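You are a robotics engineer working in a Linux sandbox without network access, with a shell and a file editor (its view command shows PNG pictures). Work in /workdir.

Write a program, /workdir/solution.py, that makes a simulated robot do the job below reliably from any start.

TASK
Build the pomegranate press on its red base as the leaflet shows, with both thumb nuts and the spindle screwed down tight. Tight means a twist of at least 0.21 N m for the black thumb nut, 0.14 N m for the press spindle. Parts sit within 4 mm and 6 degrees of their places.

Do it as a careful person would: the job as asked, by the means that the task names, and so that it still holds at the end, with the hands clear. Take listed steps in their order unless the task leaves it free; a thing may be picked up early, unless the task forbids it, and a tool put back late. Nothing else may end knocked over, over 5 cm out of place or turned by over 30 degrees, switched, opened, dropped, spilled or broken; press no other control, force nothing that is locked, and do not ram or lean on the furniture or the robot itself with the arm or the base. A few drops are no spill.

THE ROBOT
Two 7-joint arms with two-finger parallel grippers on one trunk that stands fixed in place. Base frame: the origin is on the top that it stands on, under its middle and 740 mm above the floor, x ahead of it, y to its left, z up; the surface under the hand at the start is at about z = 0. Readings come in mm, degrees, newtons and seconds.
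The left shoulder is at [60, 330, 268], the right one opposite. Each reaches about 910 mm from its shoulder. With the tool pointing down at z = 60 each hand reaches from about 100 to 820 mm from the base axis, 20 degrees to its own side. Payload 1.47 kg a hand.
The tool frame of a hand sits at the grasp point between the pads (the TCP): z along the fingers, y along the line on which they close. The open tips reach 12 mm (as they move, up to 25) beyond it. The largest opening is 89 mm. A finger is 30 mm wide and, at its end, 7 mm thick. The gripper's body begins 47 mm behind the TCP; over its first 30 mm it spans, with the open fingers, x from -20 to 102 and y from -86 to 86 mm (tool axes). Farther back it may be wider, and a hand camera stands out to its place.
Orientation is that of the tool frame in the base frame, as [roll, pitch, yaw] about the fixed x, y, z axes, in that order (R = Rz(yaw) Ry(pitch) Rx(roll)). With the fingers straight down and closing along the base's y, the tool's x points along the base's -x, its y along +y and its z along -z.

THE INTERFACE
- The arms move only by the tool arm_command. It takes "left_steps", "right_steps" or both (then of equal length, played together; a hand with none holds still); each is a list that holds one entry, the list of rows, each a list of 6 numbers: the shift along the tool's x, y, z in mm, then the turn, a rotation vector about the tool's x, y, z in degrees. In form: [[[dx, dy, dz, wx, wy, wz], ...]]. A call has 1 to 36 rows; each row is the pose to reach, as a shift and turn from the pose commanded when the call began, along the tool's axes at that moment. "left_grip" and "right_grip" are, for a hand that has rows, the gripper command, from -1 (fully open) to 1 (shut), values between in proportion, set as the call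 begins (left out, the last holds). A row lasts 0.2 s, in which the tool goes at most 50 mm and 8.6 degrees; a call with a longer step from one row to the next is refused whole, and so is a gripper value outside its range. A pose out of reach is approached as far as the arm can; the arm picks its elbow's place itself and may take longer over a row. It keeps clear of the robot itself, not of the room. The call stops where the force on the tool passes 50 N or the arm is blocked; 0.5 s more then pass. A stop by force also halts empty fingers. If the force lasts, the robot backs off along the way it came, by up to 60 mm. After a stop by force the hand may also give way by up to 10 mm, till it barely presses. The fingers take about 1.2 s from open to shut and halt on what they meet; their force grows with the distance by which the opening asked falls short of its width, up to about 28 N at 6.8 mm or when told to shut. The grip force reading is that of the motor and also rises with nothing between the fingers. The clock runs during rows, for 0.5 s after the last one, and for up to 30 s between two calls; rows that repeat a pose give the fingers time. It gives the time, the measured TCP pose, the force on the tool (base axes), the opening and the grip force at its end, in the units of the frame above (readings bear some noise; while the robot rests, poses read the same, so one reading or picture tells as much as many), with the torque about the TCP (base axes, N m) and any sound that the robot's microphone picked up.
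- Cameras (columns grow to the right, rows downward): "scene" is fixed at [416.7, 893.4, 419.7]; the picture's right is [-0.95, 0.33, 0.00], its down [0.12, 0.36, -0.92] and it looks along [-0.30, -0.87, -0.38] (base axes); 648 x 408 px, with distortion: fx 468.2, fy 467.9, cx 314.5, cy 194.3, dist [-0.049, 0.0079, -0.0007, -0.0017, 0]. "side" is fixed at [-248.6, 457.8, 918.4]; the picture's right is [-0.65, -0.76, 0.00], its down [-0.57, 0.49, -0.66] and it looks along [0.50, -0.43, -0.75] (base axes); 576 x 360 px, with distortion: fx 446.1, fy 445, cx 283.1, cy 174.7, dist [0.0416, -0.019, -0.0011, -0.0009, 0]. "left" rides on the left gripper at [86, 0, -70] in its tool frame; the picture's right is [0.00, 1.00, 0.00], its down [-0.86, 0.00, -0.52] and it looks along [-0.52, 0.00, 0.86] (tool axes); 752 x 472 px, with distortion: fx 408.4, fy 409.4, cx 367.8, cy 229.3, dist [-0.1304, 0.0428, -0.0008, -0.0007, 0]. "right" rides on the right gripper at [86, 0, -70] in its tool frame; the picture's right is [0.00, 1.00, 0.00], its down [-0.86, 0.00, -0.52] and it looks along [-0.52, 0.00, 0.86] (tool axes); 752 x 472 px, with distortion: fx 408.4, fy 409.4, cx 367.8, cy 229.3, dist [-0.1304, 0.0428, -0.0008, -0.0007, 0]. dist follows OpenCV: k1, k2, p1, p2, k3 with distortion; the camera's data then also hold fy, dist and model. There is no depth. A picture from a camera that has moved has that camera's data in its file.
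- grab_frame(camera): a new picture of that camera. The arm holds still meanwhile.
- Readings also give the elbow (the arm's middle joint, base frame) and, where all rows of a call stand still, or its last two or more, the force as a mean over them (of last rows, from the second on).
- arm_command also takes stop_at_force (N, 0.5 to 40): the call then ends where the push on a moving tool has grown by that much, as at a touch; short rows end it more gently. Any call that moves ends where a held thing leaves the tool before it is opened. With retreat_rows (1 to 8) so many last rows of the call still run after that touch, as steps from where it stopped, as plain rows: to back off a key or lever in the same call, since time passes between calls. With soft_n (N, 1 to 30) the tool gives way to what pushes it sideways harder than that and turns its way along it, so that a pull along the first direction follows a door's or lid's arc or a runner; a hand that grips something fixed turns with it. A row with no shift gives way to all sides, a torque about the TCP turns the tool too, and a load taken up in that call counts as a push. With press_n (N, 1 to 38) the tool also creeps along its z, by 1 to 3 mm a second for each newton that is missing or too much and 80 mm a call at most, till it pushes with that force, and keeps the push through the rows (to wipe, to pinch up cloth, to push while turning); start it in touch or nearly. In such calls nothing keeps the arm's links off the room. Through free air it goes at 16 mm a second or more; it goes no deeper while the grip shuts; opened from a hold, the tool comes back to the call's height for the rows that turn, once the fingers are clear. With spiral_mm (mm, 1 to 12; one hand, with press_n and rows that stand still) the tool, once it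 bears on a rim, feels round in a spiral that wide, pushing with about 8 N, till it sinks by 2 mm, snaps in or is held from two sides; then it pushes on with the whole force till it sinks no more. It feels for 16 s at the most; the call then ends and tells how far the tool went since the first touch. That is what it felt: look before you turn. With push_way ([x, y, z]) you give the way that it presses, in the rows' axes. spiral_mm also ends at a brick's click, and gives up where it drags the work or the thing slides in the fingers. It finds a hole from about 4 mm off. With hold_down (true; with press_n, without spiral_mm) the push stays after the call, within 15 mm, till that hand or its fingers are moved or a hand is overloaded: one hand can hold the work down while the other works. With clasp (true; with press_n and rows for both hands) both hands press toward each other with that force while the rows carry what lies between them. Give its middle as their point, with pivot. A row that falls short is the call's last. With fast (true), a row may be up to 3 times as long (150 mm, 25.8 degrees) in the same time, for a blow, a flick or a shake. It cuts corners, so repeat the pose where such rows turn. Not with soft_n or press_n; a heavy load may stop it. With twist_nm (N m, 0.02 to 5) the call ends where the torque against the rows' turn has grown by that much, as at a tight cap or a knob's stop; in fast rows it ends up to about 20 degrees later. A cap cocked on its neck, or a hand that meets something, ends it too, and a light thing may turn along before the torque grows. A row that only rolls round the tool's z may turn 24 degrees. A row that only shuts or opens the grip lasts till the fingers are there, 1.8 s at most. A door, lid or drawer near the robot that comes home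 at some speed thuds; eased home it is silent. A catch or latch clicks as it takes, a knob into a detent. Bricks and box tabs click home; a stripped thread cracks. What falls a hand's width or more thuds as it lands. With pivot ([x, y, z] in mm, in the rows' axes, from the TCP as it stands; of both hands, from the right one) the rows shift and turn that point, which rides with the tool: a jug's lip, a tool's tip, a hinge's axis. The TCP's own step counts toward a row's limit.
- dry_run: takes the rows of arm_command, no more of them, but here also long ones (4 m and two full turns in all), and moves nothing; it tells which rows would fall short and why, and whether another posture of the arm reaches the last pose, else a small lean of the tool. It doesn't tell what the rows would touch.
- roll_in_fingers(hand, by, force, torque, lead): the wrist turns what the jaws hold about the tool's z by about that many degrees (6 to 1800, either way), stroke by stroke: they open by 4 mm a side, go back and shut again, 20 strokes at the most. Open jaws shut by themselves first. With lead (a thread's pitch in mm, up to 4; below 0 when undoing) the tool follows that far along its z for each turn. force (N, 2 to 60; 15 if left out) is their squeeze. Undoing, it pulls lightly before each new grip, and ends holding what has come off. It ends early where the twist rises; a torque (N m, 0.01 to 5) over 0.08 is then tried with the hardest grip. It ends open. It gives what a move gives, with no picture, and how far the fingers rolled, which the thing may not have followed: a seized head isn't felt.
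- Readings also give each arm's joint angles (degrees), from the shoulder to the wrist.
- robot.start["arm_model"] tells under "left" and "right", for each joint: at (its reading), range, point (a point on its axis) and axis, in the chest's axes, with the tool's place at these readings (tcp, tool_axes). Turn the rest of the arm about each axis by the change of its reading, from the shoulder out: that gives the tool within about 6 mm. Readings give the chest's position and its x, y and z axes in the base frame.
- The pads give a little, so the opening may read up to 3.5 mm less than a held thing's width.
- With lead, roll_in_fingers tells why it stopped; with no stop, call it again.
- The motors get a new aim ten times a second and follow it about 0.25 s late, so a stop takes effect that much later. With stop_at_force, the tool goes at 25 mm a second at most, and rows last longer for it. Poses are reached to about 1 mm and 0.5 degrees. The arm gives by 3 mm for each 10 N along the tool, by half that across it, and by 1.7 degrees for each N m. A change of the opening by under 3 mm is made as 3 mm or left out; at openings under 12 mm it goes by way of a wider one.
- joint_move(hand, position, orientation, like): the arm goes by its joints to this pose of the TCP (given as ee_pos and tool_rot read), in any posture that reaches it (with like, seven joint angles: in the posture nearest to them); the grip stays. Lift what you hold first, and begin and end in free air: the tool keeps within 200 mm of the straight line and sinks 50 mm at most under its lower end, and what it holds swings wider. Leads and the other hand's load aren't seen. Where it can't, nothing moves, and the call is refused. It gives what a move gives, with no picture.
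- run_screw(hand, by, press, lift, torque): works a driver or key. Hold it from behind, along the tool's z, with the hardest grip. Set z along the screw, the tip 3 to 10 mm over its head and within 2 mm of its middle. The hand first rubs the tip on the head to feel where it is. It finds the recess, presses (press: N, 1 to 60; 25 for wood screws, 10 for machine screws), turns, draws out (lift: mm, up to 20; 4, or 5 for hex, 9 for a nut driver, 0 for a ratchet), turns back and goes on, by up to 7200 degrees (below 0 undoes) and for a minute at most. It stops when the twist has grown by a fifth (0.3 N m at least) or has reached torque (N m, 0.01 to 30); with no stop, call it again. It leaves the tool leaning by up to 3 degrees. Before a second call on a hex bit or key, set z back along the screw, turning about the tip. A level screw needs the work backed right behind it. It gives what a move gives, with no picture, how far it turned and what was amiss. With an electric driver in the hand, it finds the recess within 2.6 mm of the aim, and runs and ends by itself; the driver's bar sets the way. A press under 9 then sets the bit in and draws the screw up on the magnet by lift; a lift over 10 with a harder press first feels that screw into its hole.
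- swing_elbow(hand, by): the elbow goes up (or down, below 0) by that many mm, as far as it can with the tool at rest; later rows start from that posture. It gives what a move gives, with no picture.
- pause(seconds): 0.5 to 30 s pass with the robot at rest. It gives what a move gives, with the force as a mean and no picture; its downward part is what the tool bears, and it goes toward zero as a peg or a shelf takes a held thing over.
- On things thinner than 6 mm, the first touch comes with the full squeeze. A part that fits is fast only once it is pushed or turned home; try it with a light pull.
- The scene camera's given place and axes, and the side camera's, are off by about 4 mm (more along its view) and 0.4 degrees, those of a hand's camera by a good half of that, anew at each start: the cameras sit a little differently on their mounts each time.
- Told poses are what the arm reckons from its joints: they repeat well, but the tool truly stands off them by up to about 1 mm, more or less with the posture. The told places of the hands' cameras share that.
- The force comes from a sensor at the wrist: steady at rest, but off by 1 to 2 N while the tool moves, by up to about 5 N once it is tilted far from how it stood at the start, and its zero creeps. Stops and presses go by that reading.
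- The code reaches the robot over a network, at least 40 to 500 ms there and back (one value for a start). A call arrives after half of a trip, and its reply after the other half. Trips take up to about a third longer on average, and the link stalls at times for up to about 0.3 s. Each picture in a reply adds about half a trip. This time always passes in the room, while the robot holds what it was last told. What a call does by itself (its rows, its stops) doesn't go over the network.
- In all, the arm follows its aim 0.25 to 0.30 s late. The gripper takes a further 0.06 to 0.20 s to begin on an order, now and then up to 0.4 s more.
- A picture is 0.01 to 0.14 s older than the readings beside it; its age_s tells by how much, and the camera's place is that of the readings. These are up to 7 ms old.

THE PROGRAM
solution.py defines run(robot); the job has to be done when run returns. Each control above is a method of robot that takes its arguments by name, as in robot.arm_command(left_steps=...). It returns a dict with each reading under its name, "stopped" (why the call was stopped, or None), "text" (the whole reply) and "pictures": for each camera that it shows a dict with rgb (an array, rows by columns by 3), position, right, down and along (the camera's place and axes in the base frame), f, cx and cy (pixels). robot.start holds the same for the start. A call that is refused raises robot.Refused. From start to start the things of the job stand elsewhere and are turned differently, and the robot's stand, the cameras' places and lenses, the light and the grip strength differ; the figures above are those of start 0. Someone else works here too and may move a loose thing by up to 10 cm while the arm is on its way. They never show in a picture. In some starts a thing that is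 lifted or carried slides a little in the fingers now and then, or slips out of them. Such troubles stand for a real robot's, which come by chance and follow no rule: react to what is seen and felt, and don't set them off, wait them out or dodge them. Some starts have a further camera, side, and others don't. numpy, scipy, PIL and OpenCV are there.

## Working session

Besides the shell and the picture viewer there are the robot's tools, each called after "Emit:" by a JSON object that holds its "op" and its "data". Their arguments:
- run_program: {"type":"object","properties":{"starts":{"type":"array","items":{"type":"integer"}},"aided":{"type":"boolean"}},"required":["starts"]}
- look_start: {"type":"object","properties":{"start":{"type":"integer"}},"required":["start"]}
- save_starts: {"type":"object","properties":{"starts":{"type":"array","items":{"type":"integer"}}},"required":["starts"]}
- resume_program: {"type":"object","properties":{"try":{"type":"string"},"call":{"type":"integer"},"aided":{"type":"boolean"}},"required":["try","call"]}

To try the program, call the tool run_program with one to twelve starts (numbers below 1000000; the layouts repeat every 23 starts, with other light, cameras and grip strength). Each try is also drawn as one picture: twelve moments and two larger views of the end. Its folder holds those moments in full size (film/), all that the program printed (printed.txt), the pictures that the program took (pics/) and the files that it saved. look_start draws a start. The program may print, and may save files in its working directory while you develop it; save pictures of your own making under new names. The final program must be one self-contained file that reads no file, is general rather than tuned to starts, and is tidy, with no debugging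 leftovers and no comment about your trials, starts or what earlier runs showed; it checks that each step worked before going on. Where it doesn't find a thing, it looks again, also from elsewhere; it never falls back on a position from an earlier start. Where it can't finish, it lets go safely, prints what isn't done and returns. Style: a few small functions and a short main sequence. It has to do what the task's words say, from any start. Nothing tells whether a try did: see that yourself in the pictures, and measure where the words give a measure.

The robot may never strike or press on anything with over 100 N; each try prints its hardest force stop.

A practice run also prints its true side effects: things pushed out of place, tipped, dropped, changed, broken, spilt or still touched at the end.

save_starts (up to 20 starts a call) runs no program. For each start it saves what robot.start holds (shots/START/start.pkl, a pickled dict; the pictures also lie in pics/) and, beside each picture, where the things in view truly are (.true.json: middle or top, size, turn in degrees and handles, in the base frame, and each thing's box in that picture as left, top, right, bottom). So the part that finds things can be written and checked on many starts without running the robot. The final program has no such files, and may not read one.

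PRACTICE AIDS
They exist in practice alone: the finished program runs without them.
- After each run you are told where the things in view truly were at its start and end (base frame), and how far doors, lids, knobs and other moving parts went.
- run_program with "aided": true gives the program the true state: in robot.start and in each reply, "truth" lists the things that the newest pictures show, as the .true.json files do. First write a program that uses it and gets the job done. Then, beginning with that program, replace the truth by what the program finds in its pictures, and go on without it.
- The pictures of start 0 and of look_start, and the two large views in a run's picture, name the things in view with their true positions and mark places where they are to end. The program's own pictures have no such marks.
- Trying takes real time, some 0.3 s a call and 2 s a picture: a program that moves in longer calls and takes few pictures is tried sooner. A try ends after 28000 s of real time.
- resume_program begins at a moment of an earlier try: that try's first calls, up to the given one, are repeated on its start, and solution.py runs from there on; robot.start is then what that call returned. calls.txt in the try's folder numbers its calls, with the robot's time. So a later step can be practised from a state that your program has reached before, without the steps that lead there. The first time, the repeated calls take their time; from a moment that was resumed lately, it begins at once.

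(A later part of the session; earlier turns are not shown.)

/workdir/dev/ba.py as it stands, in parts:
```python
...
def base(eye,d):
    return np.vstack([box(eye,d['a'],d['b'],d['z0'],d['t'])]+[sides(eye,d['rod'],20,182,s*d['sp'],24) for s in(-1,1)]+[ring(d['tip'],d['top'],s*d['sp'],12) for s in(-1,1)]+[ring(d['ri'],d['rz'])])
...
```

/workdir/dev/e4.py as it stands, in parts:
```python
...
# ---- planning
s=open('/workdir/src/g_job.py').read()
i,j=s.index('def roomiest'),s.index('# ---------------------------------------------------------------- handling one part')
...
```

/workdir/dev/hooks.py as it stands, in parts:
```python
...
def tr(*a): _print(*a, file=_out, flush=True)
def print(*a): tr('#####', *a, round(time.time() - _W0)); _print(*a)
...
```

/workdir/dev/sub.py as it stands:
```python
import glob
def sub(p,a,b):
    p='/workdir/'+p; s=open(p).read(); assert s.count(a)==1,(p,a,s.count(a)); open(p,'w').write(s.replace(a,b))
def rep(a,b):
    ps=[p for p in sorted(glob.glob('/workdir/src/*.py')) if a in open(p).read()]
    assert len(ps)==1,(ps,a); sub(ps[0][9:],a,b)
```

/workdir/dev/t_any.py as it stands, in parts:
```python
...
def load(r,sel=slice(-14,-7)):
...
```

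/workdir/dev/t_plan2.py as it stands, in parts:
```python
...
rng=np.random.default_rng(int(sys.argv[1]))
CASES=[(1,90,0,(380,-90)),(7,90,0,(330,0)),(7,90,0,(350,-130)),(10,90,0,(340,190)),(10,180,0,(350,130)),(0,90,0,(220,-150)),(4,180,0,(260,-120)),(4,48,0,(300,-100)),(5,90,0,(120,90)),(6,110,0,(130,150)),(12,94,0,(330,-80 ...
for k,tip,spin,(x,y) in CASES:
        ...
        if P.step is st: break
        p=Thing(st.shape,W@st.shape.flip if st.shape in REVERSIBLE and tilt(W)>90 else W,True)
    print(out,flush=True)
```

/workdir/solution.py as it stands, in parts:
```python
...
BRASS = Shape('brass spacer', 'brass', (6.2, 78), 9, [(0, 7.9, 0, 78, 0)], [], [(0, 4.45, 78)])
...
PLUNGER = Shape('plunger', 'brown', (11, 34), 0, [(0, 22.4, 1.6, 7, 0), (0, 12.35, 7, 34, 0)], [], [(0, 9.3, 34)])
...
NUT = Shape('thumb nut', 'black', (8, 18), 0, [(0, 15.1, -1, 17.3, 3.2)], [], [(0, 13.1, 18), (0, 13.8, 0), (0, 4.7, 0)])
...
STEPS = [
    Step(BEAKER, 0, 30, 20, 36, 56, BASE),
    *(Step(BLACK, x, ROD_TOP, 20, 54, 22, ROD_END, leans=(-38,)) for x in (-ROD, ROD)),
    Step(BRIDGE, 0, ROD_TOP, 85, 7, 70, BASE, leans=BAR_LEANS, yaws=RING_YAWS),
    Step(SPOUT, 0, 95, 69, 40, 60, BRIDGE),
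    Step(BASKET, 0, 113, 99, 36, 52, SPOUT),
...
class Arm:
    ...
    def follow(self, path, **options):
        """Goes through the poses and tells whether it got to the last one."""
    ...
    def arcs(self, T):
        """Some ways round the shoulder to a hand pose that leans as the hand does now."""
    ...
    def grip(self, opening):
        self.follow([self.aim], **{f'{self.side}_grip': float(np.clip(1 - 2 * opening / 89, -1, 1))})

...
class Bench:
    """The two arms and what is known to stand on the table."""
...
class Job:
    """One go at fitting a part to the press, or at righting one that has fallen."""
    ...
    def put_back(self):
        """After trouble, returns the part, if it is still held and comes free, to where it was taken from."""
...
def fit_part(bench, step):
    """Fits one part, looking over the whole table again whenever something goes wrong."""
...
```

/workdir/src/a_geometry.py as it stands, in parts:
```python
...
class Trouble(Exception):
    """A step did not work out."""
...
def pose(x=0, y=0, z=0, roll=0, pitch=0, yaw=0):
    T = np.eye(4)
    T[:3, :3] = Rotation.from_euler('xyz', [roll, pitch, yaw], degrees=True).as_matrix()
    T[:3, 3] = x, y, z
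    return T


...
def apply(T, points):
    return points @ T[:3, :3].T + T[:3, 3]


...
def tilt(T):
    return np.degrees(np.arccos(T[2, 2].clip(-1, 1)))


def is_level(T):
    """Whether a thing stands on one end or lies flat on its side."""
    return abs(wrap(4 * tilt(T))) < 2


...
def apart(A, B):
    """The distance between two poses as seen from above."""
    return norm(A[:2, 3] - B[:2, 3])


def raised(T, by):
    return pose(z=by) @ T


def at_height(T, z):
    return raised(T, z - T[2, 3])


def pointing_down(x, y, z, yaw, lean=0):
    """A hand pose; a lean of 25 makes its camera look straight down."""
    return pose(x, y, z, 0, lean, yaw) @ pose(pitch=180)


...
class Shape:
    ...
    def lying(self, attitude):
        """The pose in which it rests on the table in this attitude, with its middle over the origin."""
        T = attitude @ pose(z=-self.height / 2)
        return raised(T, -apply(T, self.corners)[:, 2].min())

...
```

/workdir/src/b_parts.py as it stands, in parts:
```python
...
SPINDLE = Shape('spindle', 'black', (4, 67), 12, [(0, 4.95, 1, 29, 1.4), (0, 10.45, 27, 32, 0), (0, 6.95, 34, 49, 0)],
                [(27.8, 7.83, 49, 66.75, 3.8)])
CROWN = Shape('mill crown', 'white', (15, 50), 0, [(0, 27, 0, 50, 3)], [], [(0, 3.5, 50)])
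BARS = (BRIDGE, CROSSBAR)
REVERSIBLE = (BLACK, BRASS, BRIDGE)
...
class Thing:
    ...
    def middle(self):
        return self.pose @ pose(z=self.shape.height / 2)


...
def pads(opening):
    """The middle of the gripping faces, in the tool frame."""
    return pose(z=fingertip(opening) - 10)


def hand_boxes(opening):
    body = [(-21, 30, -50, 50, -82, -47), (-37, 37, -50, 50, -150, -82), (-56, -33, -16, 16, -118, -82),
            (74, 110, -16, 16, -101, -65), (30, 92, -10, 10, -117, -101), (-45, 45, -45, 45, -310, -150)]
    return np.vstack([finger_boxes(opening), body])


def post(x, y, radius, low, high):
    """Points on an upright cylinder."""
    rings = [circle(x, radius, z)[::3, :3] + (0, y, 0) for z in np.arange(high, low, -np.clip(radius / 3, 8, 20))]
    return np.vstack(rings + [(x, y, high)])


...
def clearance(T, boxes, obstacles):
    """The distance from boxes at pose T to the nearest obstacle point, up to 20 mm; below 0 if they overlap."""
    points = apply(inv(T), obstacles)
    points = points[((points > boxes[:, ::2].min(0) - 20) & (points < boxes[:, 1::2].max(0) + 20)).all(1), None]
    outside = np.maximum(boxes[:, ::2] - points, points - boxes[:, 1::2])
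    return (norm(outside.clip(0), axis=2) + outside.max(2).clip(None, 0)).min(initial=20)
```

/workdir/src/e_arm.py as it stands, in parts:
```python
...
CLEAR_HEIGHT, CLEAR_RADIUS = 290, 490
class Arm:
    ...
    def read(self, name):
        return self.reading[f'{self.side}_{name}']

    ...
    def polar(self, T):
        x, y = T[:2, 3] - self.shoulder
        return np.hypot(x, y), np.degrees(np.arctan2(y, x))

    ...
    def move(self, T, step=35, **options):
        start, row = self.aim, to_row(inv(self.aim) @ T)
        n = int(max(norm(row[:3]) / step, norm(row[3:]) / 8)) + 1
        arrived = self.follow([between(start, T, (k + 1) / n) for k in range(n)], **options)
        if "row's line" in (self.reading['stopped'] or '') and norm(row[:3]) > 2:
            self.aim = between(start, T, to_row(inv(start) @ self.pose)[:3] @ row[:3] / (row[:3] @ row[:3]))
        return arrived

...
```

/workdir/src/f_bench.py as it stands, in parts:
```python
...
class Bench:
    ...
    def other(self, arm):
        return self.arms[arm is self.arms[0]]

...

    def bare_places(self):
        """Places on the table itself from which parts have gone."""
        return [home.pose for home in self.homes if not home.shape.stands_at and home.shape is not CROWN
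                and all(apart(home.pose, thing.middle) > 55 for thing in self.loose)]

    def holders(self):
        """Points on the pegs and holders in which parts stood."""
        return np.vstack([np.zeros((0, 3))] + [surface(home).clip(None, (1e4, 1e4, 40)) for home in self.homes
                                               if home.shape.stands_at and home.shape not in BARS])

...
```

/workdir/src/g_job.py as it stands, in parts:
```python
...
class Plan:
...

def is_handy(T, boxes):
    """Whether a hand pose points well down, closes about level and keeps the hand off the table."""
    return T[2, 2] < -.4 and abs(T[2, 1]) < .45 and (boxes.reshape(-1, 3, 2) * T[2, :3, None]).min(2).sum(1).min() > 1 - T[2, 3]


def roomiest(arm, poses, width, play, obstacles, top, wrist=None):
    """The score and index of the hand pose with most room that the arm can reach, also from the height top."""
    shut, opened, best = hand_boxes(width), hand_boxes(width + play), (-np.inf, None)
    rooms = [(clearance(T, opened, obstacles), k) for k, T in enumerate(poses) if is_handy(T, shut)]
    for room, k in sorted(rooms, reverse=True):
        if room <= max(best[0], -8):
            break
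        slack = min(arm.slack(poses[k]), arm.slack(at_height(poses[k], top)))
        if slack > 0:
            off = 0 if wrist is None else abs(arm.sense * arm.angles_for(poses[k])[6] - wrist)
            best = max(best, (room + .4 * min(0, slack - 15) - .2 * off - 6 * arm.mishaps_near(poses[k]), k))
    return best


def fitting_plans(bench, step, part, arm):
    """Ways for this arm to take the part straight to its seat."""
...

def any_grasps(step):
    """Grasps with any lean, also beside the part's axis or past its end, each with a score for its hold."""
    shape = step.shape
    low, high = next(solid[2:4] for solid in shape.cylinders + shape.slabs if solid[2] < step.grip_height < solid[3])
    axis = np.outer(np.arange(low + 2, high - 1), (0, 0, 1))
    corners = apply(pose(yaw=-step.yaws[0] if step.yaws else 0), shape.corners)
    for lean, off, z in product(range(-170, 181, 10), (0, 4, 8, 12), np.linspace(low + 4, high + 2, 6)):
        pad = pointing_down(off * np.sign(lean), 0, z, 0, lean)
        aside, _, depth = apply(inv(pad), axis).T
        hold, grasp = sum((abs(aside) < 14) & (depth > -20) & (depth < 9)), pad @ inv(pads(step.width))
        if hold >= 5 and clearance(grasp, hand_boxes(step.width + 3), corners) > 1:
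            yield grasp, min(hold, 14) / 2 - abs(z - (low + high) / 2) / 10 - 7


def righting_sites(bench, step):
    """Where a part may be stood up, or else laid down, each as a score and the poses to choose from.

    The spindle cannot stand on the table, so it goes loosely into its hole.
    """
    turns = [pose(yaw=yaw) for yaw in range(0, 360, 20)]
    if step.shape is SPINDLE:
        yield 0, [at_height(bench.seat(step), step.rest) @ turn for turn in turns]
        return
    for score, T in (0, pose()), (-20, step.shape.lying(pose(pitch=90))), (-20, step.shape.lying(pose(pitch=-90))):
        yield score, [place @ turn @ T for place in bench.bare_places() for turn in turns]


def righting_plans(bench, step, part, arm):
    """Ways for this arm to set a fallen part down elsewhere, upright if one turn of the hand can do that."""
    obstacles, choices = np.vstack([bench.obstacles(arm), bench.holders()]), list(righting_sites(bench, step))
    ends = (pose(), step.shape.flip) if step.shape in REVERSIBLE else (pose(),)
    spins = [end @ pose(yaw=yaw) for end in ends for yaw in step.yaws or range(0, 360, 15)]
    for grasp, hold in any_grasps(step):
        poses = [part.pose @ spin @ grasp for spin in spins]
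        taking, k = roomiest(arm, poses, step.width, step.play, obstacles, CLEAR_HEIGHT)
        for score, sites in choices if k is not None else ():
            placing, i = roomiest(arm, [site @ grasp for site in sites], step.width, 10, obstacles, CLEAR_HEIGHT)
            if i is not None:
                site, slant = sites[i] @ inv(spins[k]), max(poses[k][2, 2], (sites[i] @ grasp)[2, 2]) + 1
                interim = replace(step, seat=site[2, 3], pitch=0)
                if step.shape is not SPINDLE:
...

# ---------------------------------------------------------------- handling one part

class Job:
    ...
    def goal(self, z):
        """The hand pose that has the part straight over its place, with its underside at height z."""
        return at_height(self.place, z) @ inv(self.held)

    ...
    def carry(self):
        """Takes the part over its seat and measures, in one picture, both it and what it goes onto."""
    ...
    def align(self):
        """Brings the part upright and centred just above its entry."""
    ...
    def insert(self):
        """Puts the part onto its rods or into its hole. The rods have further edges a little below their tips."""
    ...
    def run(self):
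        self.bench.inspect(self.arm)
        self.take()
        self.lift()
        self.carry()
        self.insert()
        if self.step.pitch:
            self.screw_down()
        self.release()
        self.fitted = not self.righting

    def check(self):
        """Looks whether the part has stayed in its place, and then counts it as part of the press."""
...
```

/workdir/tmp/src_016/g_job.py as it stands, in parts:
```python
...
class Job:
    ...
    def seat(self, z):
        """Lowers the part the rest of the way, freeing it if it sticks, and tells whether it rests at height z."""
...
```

```bash
cd /workdir; cat > tmp/e1.py <<'EOF'
from sub import sub, rep
import re
s=open('src/g_job.py').read()
a=s.index('def is_handy'); b=s.index('def roomiest')
s=s[:a]+'''def is_handy(T, boxes):
    """Whether a hand pose points well down, closes about level and keeps the hand off the table."""
    lowest = T[2, 3] + (boxes.reshape(-1, 3, 2) * T[2, :3, None]).min(2).sum(1).min()
    return T[2, 2] < -.4 and abs(T[2, 1]) < .45 and lowest > 1


'''+s[b:]
a=s.index('def any_grasps'); b=s.index('# ---------------------------------------------------------------- handling')
s=s[:a]+'''def any_grasps(step):
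    """Grasps with any lean, also beside the part's axis or past its end, each with a score for its hold."""
    shape, boxes = step.shape, hand_boxes(step.width + 3)
    low, high = next(solid[2:4] for solid in shape.cylinders + shape.slabs if solid[2] < step.grip_height < solid[3])
    axis = np.outer(np.arange(low + 2, high - 1), (0, 0, 1))
    corners = apply(pose(yaw=-step.yaws[0] if step.yaws else 0), shape.corners)
    for lean, off, z in product(range(-170, 181, 10), (-4, 0, 4, 8), np.linspace(low - 3, high + 3, 8)):
        pad = pointing_down(off * np.sign(lean), 0, z, 0, lean)
        aside, _, depth = apply(inv(pad), axis).T
        hold, grasp = sum((abs(aside) < 14) & (depth > -20) & (depth < 9)), pad @ inv(pads(step.width))
        if hold >= 5 and clearance(grasp, boxes, corners) > 1:
            yield grasp, min(hold, 14) / 2 - abs(z - (low + high) / 2) / 10 - abs(off) / 20 - 7


def righting_sites(bench, step, part, arm):
    """Where a part may be stood up, or else laid down, each as a score and the poses to choose from.

    The spindle cannot stand on the table, so it goes loosely into its hole.
    """
    turns = [pose(yaw=yaw) for yaw in range(0, 360, 20)]
    if step.shape is SPINDLE:
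        return [(0, [at_height(bench.seat(step), step.rest) @ turn for turn in turns])]
    places = [raised(place, 5) for place in bench.bare_places(part) if bench.other(arm).polar(place)[0] > 270]
    ways = (0, pose()), (-20, step.shape.lying(pose(pitch=90))), (-20, step.shape.lying(pose(pitch=-90)))
    return [(score, [place @ turn @ T for place in places for turn in turns]) for score, T in ways if places]


def righting_plans(bench, step, part, arm):
    """Ways for this arm to set a fallen part down, upright if one turn of the hand can do that."""
    obstacles, best, options = np.vstack([bench.obstacles(arm), bench.holders()]), -np.inf, []
    ends = (pose(), step.shape.flip) if step.shape in REVERSIBLE else (pose(),)
    spins = np.array([end @ pose(yaw=yaw) for end in ends for yaw in step.yaws or range(0, 360, 15)])
    for (grasp, hold), (score, sites) in product(any_grasps(step), righting_sites(bench, step, part, arm)):
        slant = 1 + max((part.pose @ spins @ grasp)[:, 2, 2].min(), (sites[0] @ grasp)[2, 2])
        if slant < .6:
            options.append((score + hold - 10 * slant, grasp, sites))
    for merit, grasp, sites in sorted(options, key=lambda option: -option[0]):
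        if merit + 6 <= best:
            break
        taking, k = roomiest(arm, part.pose @ spins @ grasp, step.width, step.play, obstacles, CLEAR_HEIGHT)
        if merit + taking > best:
            placing, i = roomiest(arm, sites @ grasp, step.width, 10, obstacles, CLEAR_HEIGHT)
            if i is not None:
                best, site = max(best, merit + min(taking, placing, 6)), sites[i] @ inv(spins[k])
                interim = replace(step, pitch=0, seat=site[2, 3])
                if step.shape is not SPINDLE:
                    interim.entry, interim.onto = interim.seat, None
                yield Plan(merit + min(taking, placing, 6), arm, interim, spins[k] @ grasp, inv(bench.base.pose) @ site)


def best_plan(bench, step, part):
    arms = [arm for arm in bench.arms if bench.other(arm).polar(part.pose)[0] > 270]
    plans = [plan for arm in arms for plan in fitting_plans(bench, step, part, arm)]
    if part.stray and step.shape not in BARS and all(plan.score < 1 for plan in plans):
        plans += [plan for arm in arms for plan in righting_plans(bench, step, part, arm)]
    if not plans:
        raise Trouble('there is no room for the hand')
    return max(plans, key=lambda plan: plan.score)


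'''+s[b:]
open('src/g_job.py','w').write(s)
rep('''    def bare_places(self):
        """Places on the table itself from which parts have gone."""
        return [home.pose for home in self.homes if not home.shape.stands_at and home.shape is not CROWN
                and all(apart(home.pose, thing.middle) > 55 for thing in self.loose)]
''','''    def bare_places(self, part):
        """Places on the table itself from which parts have gone, and the one where this part lies."""
        places = [home.pose for home in self.homes if not home.shape.stands_at and home.shape is not CROWN]
        if is_level(part.pose) and apply(part.pose, part.shape.corners)[:, 2].min() < 3:
            places.append(pose(*part.middle[:2, 3]))
        return [place for place in places if all(apart(place, thing.middle) > 55 for thing in self.loose)]
''')
rep('''        self.carry()
        self.insert()
        if self.step.pitch:
''','''        self.carry()
        if self.step.entry > self.step.seat:
            self.insert()
        else:
            self.align()
            self.arm.move(self.goal(self.step.seat - 12), stop_at_force=4)
        if self.step.pitch:
''')
EOF
PYTHONPATH=dev python tmp/e1.py; cd dev; (timeout 500 python t_plan2.py 0 > ../tmp/p0.txt 2>&1 &); timeout 500 python t_plan2.py 2 > ../tmp/p2.txt 2>&1; sleep 5; cat ../tmp/p0.txt ../tmp/p2.txt
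```

```text
black spacer 90 yaw 229: | l s-1 hand 40->50 pad 8,38 to [380 -90   5] tilt 0 3s | r s16 hand 38->38 pad 0,54 to [234 170  20] tilt 0 0s
brass spacer 90 yaw 97: | r s-17 hand 0->0 pad 4,9 to [137  75  12] tilt 90 5s | l s-15 hand 10->10 pad 8,33 to [129 138  12] tilt 90 4s | l s1 hand 40->50 pad 8,45 to [118 176  82] tilt 180 1s
brass spacer 90 yaw 15: | r s-15 hand 0->0 pad 4,33 to [356 -91  12] tilt 90 2s | r s1 hand 40->50 pad 8,33 to [ 129 -240    5] tilt 0 2s | r s14 hand 30->30 pad 0,66 to [234 170  94] tilt 0 0s
thumb nut 90 yaw 6: | l s-12 hand 30->60 pad 4,17 to [340 190   5] tilt 0 4s | l s12 hand 0->0 pad 0,14 to [234 170 186] tilt 0 1s
thumb nut 180 yaw 293: | l s-22 hand 50->40 pad 0,-4 to [110 172  20] tilt 90 6s | l s-3 hand 42->50 pad 4,17 to [362 210   5] tilt 0 2s | l s12 hand 0->0 pad 0,14 to [234 170 186] tilt 0 1s
juice beaker 90 yaw 329: | r s1 hand 42->50 pad 0,39 to [ 220 -150    5] tilt 0 1s | r s20 hand 0->0 pad 0,36 to [236  93  20] tilt 0 0s
drip spout 180 yaw 218: | r s-20 hand 40->50 pad 4,24 to [ 237 -120   34] tilt 90 3s | r s2 hand 42->50 pad 0,34 to [ 129 -240    5] tilt 0 3s | r s6 hand 30->30 pad 0,40 to [236  93  69] tilt 0 1s
drip spout 48 yaw 263: | r s11 hand 34->15 pad 0,40 to [236  93  69] tilt 0 1s
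seed basket 90 yaw 196: | l s-15 hand 10->10 pad 0,22 to [143  81  30] tilt 90 2s | l s-7 hand 62->30 pad 0,36 to [236  93  99] tilt 0 6s
plunger 110 yaw 337: | l s-16 hand 14->20 pad 8,28 to [122 159  27] tilt 90 2s | l s-16 hand 20->20 pad 8,28 to [122 159  27] tilt 90 4s | l s-16 hand 20->20 pad 8,28 to [122 159  27] tilt 90 4s
spindle 94 yaw 294: NONE
crossbar 0 yaw 10: | l s3 hand 6->6 pad 36,15 to [236  93 172] tilt 0 1s
funnel bridge 0 yaw 10: NONE
black spacer 90 yaw 94: | r s1 hand 40->50 pad 8,28 to [380 -90   5] tilt 0 4s | r s16 hand 38->38 pad 0,54 to [236 181  20] tilt 0 0s
brass spacer 90 yaw 107: | r s-16 hand 0->0 pad 4,21 to [359 -25  12] tilt 90 5s | r s1 hand 40->50 pad 8,33 to [  64 -200   82] tilt 180 3s | r s16 hand 15->15 pad 0,66 to [236 181  94] tilt 0 1s
brass spacer 90 yaw 293: | r s-15 hand 0->0 pad 4,33 to [343 -91  12] tilt 90 2s | r s1 hand 40->50 pad 8,45 to [  64 -200   82] tilt 180 3s | r s16 hand 15->15 pad 0,66 to [236 181  94] tilt 0 0s
thumb nut 90 yaw 33: | r s-14 hand 0->0 pad 0,6 to [331 187  20] tilt 90 5s | r s-14 hand 33->60 pad 4,17 to [102  57   5] tilt 0 9s | l s3 hand 6->6 pad 0,14 to [236 181 186] tilt 0 1s
thumb nut 180 yaw 216: | r s-22 hand 40->50 pad 0,-4 to [108  51  20] tilt 90 4s | r s-19 hand 40->40 pad 0,-1 to [108  51  20] tilt 90 15s | r s-19 hand 40->40 pad 0,-1 to [108  51  20] tilt 90 15s
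juice beaker 90 yaw 262: | r s-5 hand 42->50 pad 8,23 to [ 220 -150    5] tilt 0 4s | r s20 hand 0->0 pad 0,36 to [245 104  20] tilt 0 0s
drip spout 180 yaw 68: | r s-20 hand 40->50 pad 4,24 to [ 238 -120   34] tilt 90 3s | r s2 hand 42->50 pad 0,34 to [  64 -200    5] tilt 0 3s | r s6 hand 30->30 pad 0,40 to [245 104  69] tilt 0 0s
drip spout 48 yaw 20: | r s11 hand 34->15 pad 0,40 to [245 104  69] tilt 0 0s
seed basket 90 yaw 99: | l s-14 hand 0->0 pad 0,22 to [115  77  30] tilt 90 5s | l s-14 hand 15->0 pad 0,22 to [115  77  30] tilt 90 3s | l s-14 hand 15->0 pad 0,22 to [115  77  30] tilt 90 3s
plunger 110 yaw 237: | l s-15 hand 10->10 pad 0,28 to [131 122  27] tilt 90 1s | l s-15 hand 15->0 pad 0,28 to [113 150  27] tilt 90 1s | l s-4 hand 42->50 pad 4,28 to [124 138   5] tilt 0 3s
spindle 94 yaw 202: NONE
crossbar 0 yaw 10: | l s-8 hand 6->6 pad 0,15 to [245 104 172] tilt 0 0s
funnel bridge 0 yaw 10: NONE
```

```bash
cd /workdir; ls shots shots/2/pics; python - <<'EOF'
import json,glob
T={}
for f in glob.glob('shots/2/pics/*.true.json'):
    for t in json.load(open(f))['things']: T[t['name'],tuple(t['centre'])]=t
for t in T.values(): print({k:v for k,v in t.items() if k not in('box',)})
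from PIL import Image
ims=[Image.open(f'shots/{s}/pics/000_scene.png').resize((648,408)) for s in (0,2,5,9)]
W=Image.new('RGB',(1296,816))
for i,m in enumerate(ims): W.paste(m,(i%2*648,i//2*408))
W.save('tmp/a.png')
EOF
```

```text
shots:
0
1
10
11
12
13
14
15
16
17
18
19
2
20
21
22
23
24
3
4
5
6
7
8
9

shots/2/pics:
000_left.json
000_left.png
000_left.true.json
000_right.json
000_right.png
000_right.true.json
000_scene.json
000_scene.png
000_scene.true.json
000_side.json
000_side.png
000_side.true.json
{'name': 'red press base', 'centre': [245.0, 104.0, 97.0], 'size': [210.0, 115.0, 194.0], 'yaw': -84.0, 'tilt': 0, 'foot_top_z': [0.0, 194.0]}
{'name': 'steel juice beaker', 'centre': [64.0, -200.0, 26.0], 'size': [56.0, 56.0, 52.0], 'yaw': -162.0, 'tilt': 0, 'foot_top_z': [0.0, 52.0]}
{'name': 'black spacer', 'centre': [365.0, -216.0, 42.0], 'size': [22.0, 22.0, 66.0], 'yaw': 176.0, 'tilt': 0, 'foot_top_z': [9.0, 75.0]}
{'name': 'brass spacer', 'centre': [359.0, -322.0, 48.0], 'size': [16.0, 16.0, 78.0], 'yaw': 176.0, 'tilt': 0, 'foot_top_z': [9.0, 87.0]}
{'name': 'black spacer', 'centre': [362.0, -269.0, 42.0], 'size': [22.0, 22.0, 66.0], 'yaw': 176.0, 'tilt': 0, 'foot_top_z': [9.0, 75.0]}
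{'name': 'brass spacer', 'centre': [355.0, -375.0, 48.0], 'size': [16.0, 16.0, 78.0], 'yaw': 176.0, 'tilt': 0, 'foot_top_z': [9.0, 87.0]}
{'name': 'funnel bridge', 'centre': [258.0, 395.0, 18.0], 'size': [184.0, 70.0, 10.0], 'yaw': 16.0, 'tilt': 0, 'foot_top_z': [13.0, 23.0]}
{'name': 'white drip spout', 'centre': [264.0, -230.0, 34.0], 'size': [60.0, 60.0, 44.0], 'yaw': 176.0, 'tilt': 0, 'foot_top_z': [12.0, 56.0]}
{'name': 'seed basket', 'centre': [102.0, 57.0, 25.0], 'size': [52.0, 52.0, 50.0], 'yaw': 177.0, 'tilt': 0, 'foot_top_z': [0.0, 50.0]}
{'name': 'wooden plunger', 'centre': [125.0, 138.0, 17.0], 'size': [45.0, 45.0, 34.0], 'yaw': 152.0, 'tilt': 0, 'foot_top_z': [0.0, 34.0]}
{'name': 'red crossbar', 'centre': [281.0, 313.0, 21.0], 'size': [184.0, 28.0, 14.0], 'yaw': 16.0, 'tilt': 0, 'foot_top_z': [14.0, 28.0]}
{'name': 'black thumb nut', 'centre': [355.0, 148.0, 9.0], 'size': [30.0, 30.0, 18.0], 'yaw': 169.0, 'tilt': 0, 'foot_top_z': [0.0, 18.0]}
{'name': 'black thumb nut', 'centre': [359.0, 96.0, 9.0], 'size': [30.0, 30.0, 18.0], 'yaw': -167.0, 'tilt': 0, 'foot_top_z': [0.0, 18.0]}
{'name': 'press spindle', 'centre': [257.0, -344.0, 46.0], 'size': [56.0, 21.0, 67.0], 'yaw': -94.0, 'tilt': 0, 'foot_top_z': [12.0, 79.0]}
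{'name': 'leaflet', 'centre': [512.0, 80.0, 133.0], 'size': [420.0, 193.0, 265.0], 'yaw': -93.0, 'tilt': 0, 'foot_top_z': [0.0, 265.0]}
{'name': 'bar rest', 'centre': [269.0, 357.0, 7.0], 'size': [126.0, 150.0, 14.0], 'yaw': 16.0, 'tilt': 0, 'foot_top_z': [0.0, 14.0]}
```

View /workdir/tmp/a.png

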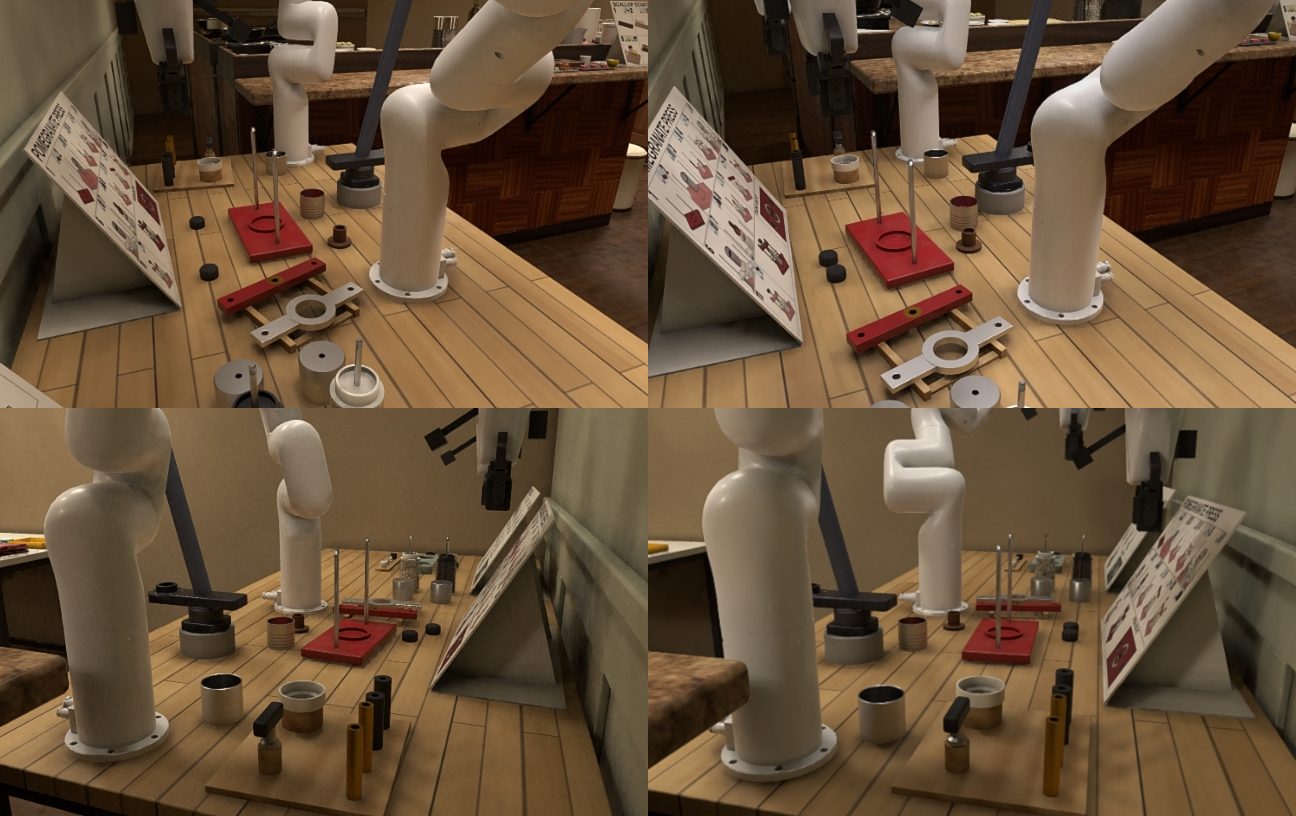

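```bash
cd /workdir; cat > tmp/e1.py <<'EOF'
from sub import sub, rep
s=open('src/f_bench.py').read()
a=s.index('    def bare_places'); b=s.index('    def holders')
s=s[:a]+'''    def bare_places(self, arm):
        """The places on the table itself that lie farthest from everything, the parts' tray and rest included."""
        boards = [post(*home.pose[:2, 3], 70, 0, 10) for home in self.homes if home.shape.stands_at]
        points = np.vstack([self.obstacles(arm), *boards])[:, :2]
        places = [pose(x, y) for x in range(160, int(self.leaflet_foot), 40) for y in range(-240, 281, 40)]
        places = [place for place in places if self.other(arm).polar(place)[0] > 270]
        return sorted(places, key=lambda place: -norm(points - place[:2, 3], axis=1).min())[:3]

'''+s[b:]
open('src/f_bench.py','w').write(s)
rep("places = [raised(place, 5) for place in bench.bare_places(part) if bench.other(arm).polar(place)[0] > 270]","places = [raised(place, 5) for place in bench.bare_places(arm)]")
rep("for score, T in ways if places]","for score, T in ways]")
rep("def righting_sites(bench, step, part, arm):","def righting_sites(bench, step, arm):")
rep("righting_sites(bench, step, part, arm))","righting_sites(bench, step, arm))")
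rep("(-4, 0, 4, 8), np.linspace","(-4, 0, 4, 8, 12), np.linspace")
sub('dev/t_plan2.py',"        p=Thing(st.shape,W@st","        if st.shape is not SPINDLE: W=raised(W,-5)\n        p=Thing(st.shape,W@st")
sub('dev/t_plan2.py',"(3,0,0,(130,220))","(3,0,0,(300,300)),(3,0,0,(250,-60))")
EOF
PYTHONPATH=dev python tmp/e1.py; cd dev; (timeout 500 python t_plan2.py 0 > ../tmp/p0.txt 2>&1 &); timeout 500 python t_plan2.py 2 > ../tmp/p2.txt 2>&1; sleep 15; cat ../tmp/p0.txt ../tmp/p2.txt
```

```text
black spacer 90 yaw 229: | l s-1 hand 40->50 pad 8,38 to [239 -80   5] tilt 0 6s | r s16 hand 38->38 pad 0,54 to [234 170  20] tilt 0 0s
brass spacer 90 yaw 97: | r s-4 hand 50->40 pad 12,9 to [ 200 -120   83] tilt 180 4s | r s17 hand 0->0 pad 0,66 to [234 170  94] tilt 0 0s
brass spacer 90 yaw 15: | l s-4 hand 30->60 pad 12,45 to [280 -80  83] tilt 180 6s | r s17 hand 0->0 pad 0,66 to [234 170  94] tilt 0 1s
thumb nut 90 yaw 6: | l s-8 hand 30->60 pad 4,17 to [280 -80   5] tilt 0 8s | l s12 hand 0->0 pad 0,14 to [234 170 186] tilt 0 1s
thumb nut 180 yaw 293: | l s-22 hand 50->40 pad 0,-4 to [246 -85  20] tilt 90 6s | r s-14 hand 40->50 pad 4,17 to [ 200 -120    5] tilt 0 7s | r s4 hand 0->0 pad 0,13 to [ 160 -120    5] tilt 0 2s
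juice beaker 90 yaw 329: | r s1 hand 42->50 pad 0,39 to [ 200 -120    5] tilt 0 2s | r s20 hand 0->0 pad 0,36 to [236  93  20] tilt 0 1s
drip spout 180 yaw 218: | r s-20 hand 40->50 pad 4,24 to [ 139 -127   34] tilt 90 5s | r s3 hand 61->30 pad 0,40 to [236  93  69] tilt 0 0s
drip spout 48 yaw 263: | r s11 hand 34->15 pad 0,40 to [236  93  69] tilt 0 1s
seed basket 90 yaw 196: | l s-13 hand 33->60 pad 8,14 to [320 -80   5] tilt 0 4s | r s20 hand 0->0 pad 0,36 to [236  93  99] tilt 0 1s
plunger 110 yaw 337: | l s-16 hand 10->10 pad 0,28 to [253 -69  27] tilt 90 1s | l s-9 hand 33->60 pad 0,23 to [239 -80   5] tilt 0 10s | r s12 hand 0->0 pad 0,32 to [236  93 131] tilt 0 1s
spindle 94 yaw 294: | r s-3 hand 34->60 pad 12,56 to [235  93 167] tilt 0 5s | r s20 hand 0->0 pad 0,59 to [236  93 159] tilt 0 2s
crossbar 0 yaw 10: | l s3 hand 6->6 pad 36,15 to [236  93 172] tilt 0 0s
funnel bridge 0 yaw 10: | l s14 hand 12->12 pad 0,14 to [236  93  85] tilt 0 1s
funnel bridge 0 yaw 10: | l s-3 hand 12->12 pad 0,14 to [236  93  85] tilt 0 2s
black spacer 90 yaw 94: | r s1 hand 40->50 pad 8,28 to [280 -80   5] tilt 0 5s | r s16 hand 38->38 pad 0,54 to [236 181  20] tilt 0 0s
brass spacer 90 yaw 107: | r s-2 hand 50->40 pad 12,21 to [280 -80  82] tilt 180 4s | l s17 hand 0->0 pad 0,66 to [236 181  94] tilt 0 1s
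brass spacer 90 yaw 293: | r s-4 hand 30->60 pad 12,45 to [160 -80  82] tilt 180 5s | r s17 hand 0->0 pad 0,66 to [236 181  94] tilt 0 0s
thumb nut 90 yaw 33: | l s-9 hand 30->60 pad 4,17 to [200 -80   5] tilt 0 9s | l s12 hand 0->0 pad 0,14 to [236 181 186] tilt 0 1s
thumb nut 180 yaw 216: | r s-22 hand 40->50 pad 0,-4 to [168 -82  20] tilt 90 5s | r s-14 hand 0->0 pad 0,6 to [ 161 -128   20] tilt 90 3s | r s-1 hand 40->50 pad 4,17 to [280 -80   5] tilt 0 3s
juice beaker 90 yaw 262: | r s-4 hand 30->60 pad 0,23 to [280 -80   5] tilt 0 6s | r s20 hand 0->0 pad 0,36 to [245 104  20] tilt 0 1s
drip spout 180 yaw 68: | r s-20 hand 40->50 pad 4,24 to [291 -99  34] tilt 90 5s | r s-2 hand 33->60 pad 8,31 to [280 -80   5] tilt 0 11s | r s14 hand 0->0 pad 0,40 to [245 104  69] tilt 0 1s
drip spout 48 yaw 20: | r s11 hand 34->15 pad 0,40 to [245 104  69] tilt 0 0s
seed basket 90 yaw 99: | l s-14 hand 0->0 pad 0,22 to [176 -71  30] tilt 90 8s | l s2 hand 61->30 pad 0,36 to [245 104  99] tilt 0 0s
plunger 110 yaw 237: | l s-15 hand 10->10 pad 0,28 to [215 -74  27] tilt 90 2s | r s6 hand 61->30 pad 0,32 to [245 104 131] tilt 0 0s
spindle 94 yaw 202: | l s-10 hand 34->60 pad 12,46 to [244 104 167] tilt 0 4s | r s20 hand 0->0 pad 0,59 to [245 104 159] tilt 0 2s
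crossbar 0 yaw 10: | l s-8 hand 6->6 pad 0,15 to [245 104 172] tilt 0 0s
funnel bridge 0 yaw 10: | l s2 hand 6->6 pad 0,14 to [245 104  85] tilt 0 1s
funnel bridge 0 yaw 10: | l s3 hand 0->0 pad 0,12 to [245 104  85] tilt 0 2s
```

```bash
cd /workdir; cat > tmp/e1.py <<'EOF'
from sub import sub, rep
rep("if part.stray and step.shape not in BARS and all(plan.score < 1 for plan in plans):","if part.stray and step.shape not in BARS and all(plan.score < 1 and tilt(part.pose) > 10 for plan in plans):")
EOF
PYTHONPATH=dev python tmp/e1.py; cat dev/t_any.py dev/t_drop.py | head -80; cd dev; timeout 400 python -m cProfile -s cumtime t_any.py 0 spindle 2>&1 | head -40
```

```text
from lib import *
import time
def load(r,sel=slice(-14,-7)):
    L=log(r); M=mounts(L); wood={}
    def vw(e):
        v=view(e,M)
        if e['hand'] not in wood: wood[e['hand']]=v.table_colour()
        v.wood=wood[e['hand']]; return v
    first=[vw(e) for e in L[:7]]; now=[vw(e) for e in L[sel]]; T={}
    for e in L[sel]:
        for t in e['truth'] or []: T[(t['name'],tuple(np.round(np.array(t['centre'])/5)))]=t
    return first,now,[t for t in T.values() if t['name'] in NAMES],L
def blob(t):
    sh=NAMES[t['name']]
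    if t['tilt']==0: return Thing(sh,tpose(t))
    r=max(t['size'])/2+3; return Thing(Shape('x','red',(1,1),0,[(0,r,0,t['foot_top_z'][1],0)]),pose(*t['centre'][:2]))
if __name__=='__main__':
  for s in sys.argv[1].split(','):
    first,now,T,L=load('025_start'+s,slice(-14,None))
    base=find(first,BASE,1,[])
    for t in T:
        sh=NAMES[t['name']]; c=np.array(t['centre'])
        if sh in(BASE,CROWN) or c[2]<0 or c[0]<30 or (t['tilt']==0 and abs(t['foot_top_z'][0]-sh.stands_at)<2) : continue
        if len(sys.argv)>2 and not any(k in sh.name for k in sys.argv[2].split(',')): continue
        rest=[u for u in T if norm(np.array(u['centre'])-c)>6 and NAMES[u['name']] is not BASE and u['centre'][2]>0]
        known=[blob(u) for u in rest if u['tilt']==0 or norm(np.array(u['centre'])-c)>max(u['size'])/2+20]
        t0=time.time(); S=[p for _,p in zip(range(4),changed_spots(now[:7],first,sh,known))]; d=[norm(p[:2,3]-c[:2]) for p in S]+[999]; k=int(np.argmin(d))
        spot=S[k] if d[k]<45 else pose(c[0]+8,c[1]-8)
        ring=c+[(0,0,0),(25,0,0),(-25,0,0),(0,25,0),(0,-25,0)]
        V=sorted(now,key=lambda v:norm(v.eye[:2]-c[:2])-200*v.shows(ring).sum())[:5:2]
        P,q=fit_dropped(V,sh,spot,base+[u for u in known if u.shape.name!='x'])
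        print('%2s'%s,'%-13s'%sh.name,c.astype(int),'tilt',t['tilt'],'| spot',k,'d %.0f'%d[k],'| q %.2f err %.1f tilt %.0f |'%(q,norm(apply(P,np.array([0,0,sh.height/2]))-c),tilt(P)),'%.0fs'%(time.time()-t0),flush=True)
from lib import *
import glob
for r in sorted(glob.glob('/workdir/runs/025_*')):
    r=os.path.basename(r); L=log(r); T={}
    for e in L[-14:]:
        for t in e['truth'] or []: T[(t['name'],tuple(np.round(np.array(t['centre'])/5)))]=t
    print(r,len(L))
    for (n,_),t in sorted(T.items()):
        if n in NAMES and NAMES[n] not in (BASE,CROWN): print('   %-20s'%n,np.round(t['centre']).astype(int),'tilt',t['tilt'],'yaw',t['yaw'],'z',t['foot_top_z'])
    print({k:v for k,v in t.items()}) if r.endswith('t0') else 0
 0 spindle       [ 259 -144   10] tilt 94 | spot 0 d 26 | q 0.63 err 0.5 tilt 95 | 90s
         20772271 function calls (20541607 primitive calls) in 102.283 seconds

   Ordered by: cumulative time

   ncalls  tottime  percall  cumtime  percall filename:lineno(function)
    391/1    0.007    0.000  102.284  102.284 {built-in method builtins.exec}
        1    0.002    0.002  102.284  102.284 t_any.py:1(<module>)
        1    0.001    0.001   89.461   89.461 d_search.py:117(fit_dropped)
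        1    0.012    0.012   59.354   59.354 d_search.py:97(likely_poses)
317426/102132    0.325    0.000   59.235    0.001 {built-in method builtins.sorted}
     1380    4.713    0.003   59.100    0.043 d_search.py:105(match)
     5688    0.556    0.000   40.119    0.007 a_geometry.py:170(outline)
       75    0.467    0.006   26.401    0.352 c_vision.py:102(fit)
       73    0.003    0.000   26.285    0.360 d_search.py:134(fit_shape)
     1547    0.235    0.000   22.345    0.014 c_vision.py:91(seen_edges)
     1331    0.020    0.000   19.447    0.015 d_search.py:138(<lambda>)
    19296   10.518    0.001   14.949    0.001 a_geometry.py:161(contains)
    12420    9.315    0.001   14.487    0.001 d_search.py:110(<genexpr>)
      618    0.128    0.000   12.659    0.020 {built-in method builtins.sum}
    45432    2.546    0.000   11.684    0.000 a_geometry.py:107(rounded)
        1    0.000    0.000   11.110   11.110 d_search.py:53(find)
   204917   10.785    0.000   10.785    0.000 {method 'reduce' of 'numpy.ufunc' objects}
        1    0.208    0.208   10.588   10.588 d_search.py:37(match_from_above)
      192    0.011    0.000    9.549    0.050 d_search.py:15(correlate)
      192    9.518    0.050    9.518    0.050 {filter2D}
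      285    0.004    0.000    9.493    0.033 d_search.py:45(<genexpr>)
    85144    2.095    0.000    8.384    0.000 a_geometry.py:96(segment)
    90864    2.451    0.000    8.029    0.000 numeric.py:1556(cross)
    57630    0.099    0.000    6.468    0.000 {method 'sum' of 'numpy.ndarray' objects}
    14367    1.519    0.000    6.437    0.000 c_vision.py:80(sample)
    57630    0.054    0.000    6.369    0.000 _methods.py:49(_sum)
   317404    1.787    0.000    6.362    0.000 numeric.py:1482(moveaxis)
   129198    3.861    0.000    5.205    0.000 _index_tricks_impl.py:344(__getitem__)
    34440    1.085    0.000    4.839    0.000 a_geometry.py:90(circle)
    21186    1.953    0.000    4.600    0.000 c_vision.py:28(pixels)
    17028    0.549    0.000    4.505    0.000 a_geometry.py:115(flanks)
    11380    0.112    0.000    4.493    0.000 a_geometry.py:102(rectangle)
19389/18741    0.023    0.000    4.368    0.000 {built-in method builtins.max}
       72    0.005    0.000    4.342    0.060 d_search.py:123(merit)
```

```bash
cd /workdir; cat > dev/x_inject.py <<'EOF'

# ======== injected drops
_lift, _carry = Job.lift, Job.carry
PENDING = []; RNG = [None]
class Skip(Exception): pass
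def lift(self):
    step = next((s for s in PENDING if s is self.step), None)
    if step is None: return _lift(self)
    PENDING.remove(step); arm = self.arm; u = RNG[0].uniform(-.25, .6)
    if u > 0: _lift(self)
    else:
        arm.move(raised(arm.aim, 35), step=10); arm.move(at_height(arm.aim, self.top + u * 500))
    if u > 0:
        way = next(arm.arcs(at_height(self.bench.base.pose @ self.site @ self.grasp, self.top))); k = int(u * len(way))
        if k: arm.follow(way[:k])
        arm.follow(way[k:k + 3], **{f'{arm.side}_grip': -1.})
    arm.grip(89)
    tr('#####', 'DROP', step.shape.name, round(u, 2), (arm.pose @ self.held)[:3, 3]); _print('DROP', step.shape.name)
    arm.grip(0)
    raise Trouble('carrying it was stopped')
Job.lift = lift
def seed(robot):
    RNG[0] = np.random.default_rng(int(robot.start['pictures']['left']['rgb'].astype(np.int64).sum()))
EOF
cat > dev/x_smoke.py <<'EOF'
def carry(self):
    if self.step.shape in (NUT, BRASS, PLUNGER) and not self.righting: raise Skip(self)
    _carry(self)
Job.carry = carry
def _run(robot):
    seed(robot); bench = Bench(robot)
    for i in 10, 0, 1, 7:
        step = STEPS[i]; PENDING.append(step)
        try:
            if fit_part(bench, step): bench.todo.remove(step); print(step.shape.name, 'in place')
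            else: print(step.shape.name, 'FAILED')
        except Skip as s:
            job = s.args[0]; print(step.shape.name, 'ready'); job.put_back(); job.part.stray = False; bench.loose.append(job.part)
            bench.todo = [t for t in bench.todo if t.shape is not step.shape]
EOF
cat src/*.py dev/hooks.py dev/x_inject.py dev/x_smoke.py > solution.py; python -c "import solution"
```

```text
(no output)
```

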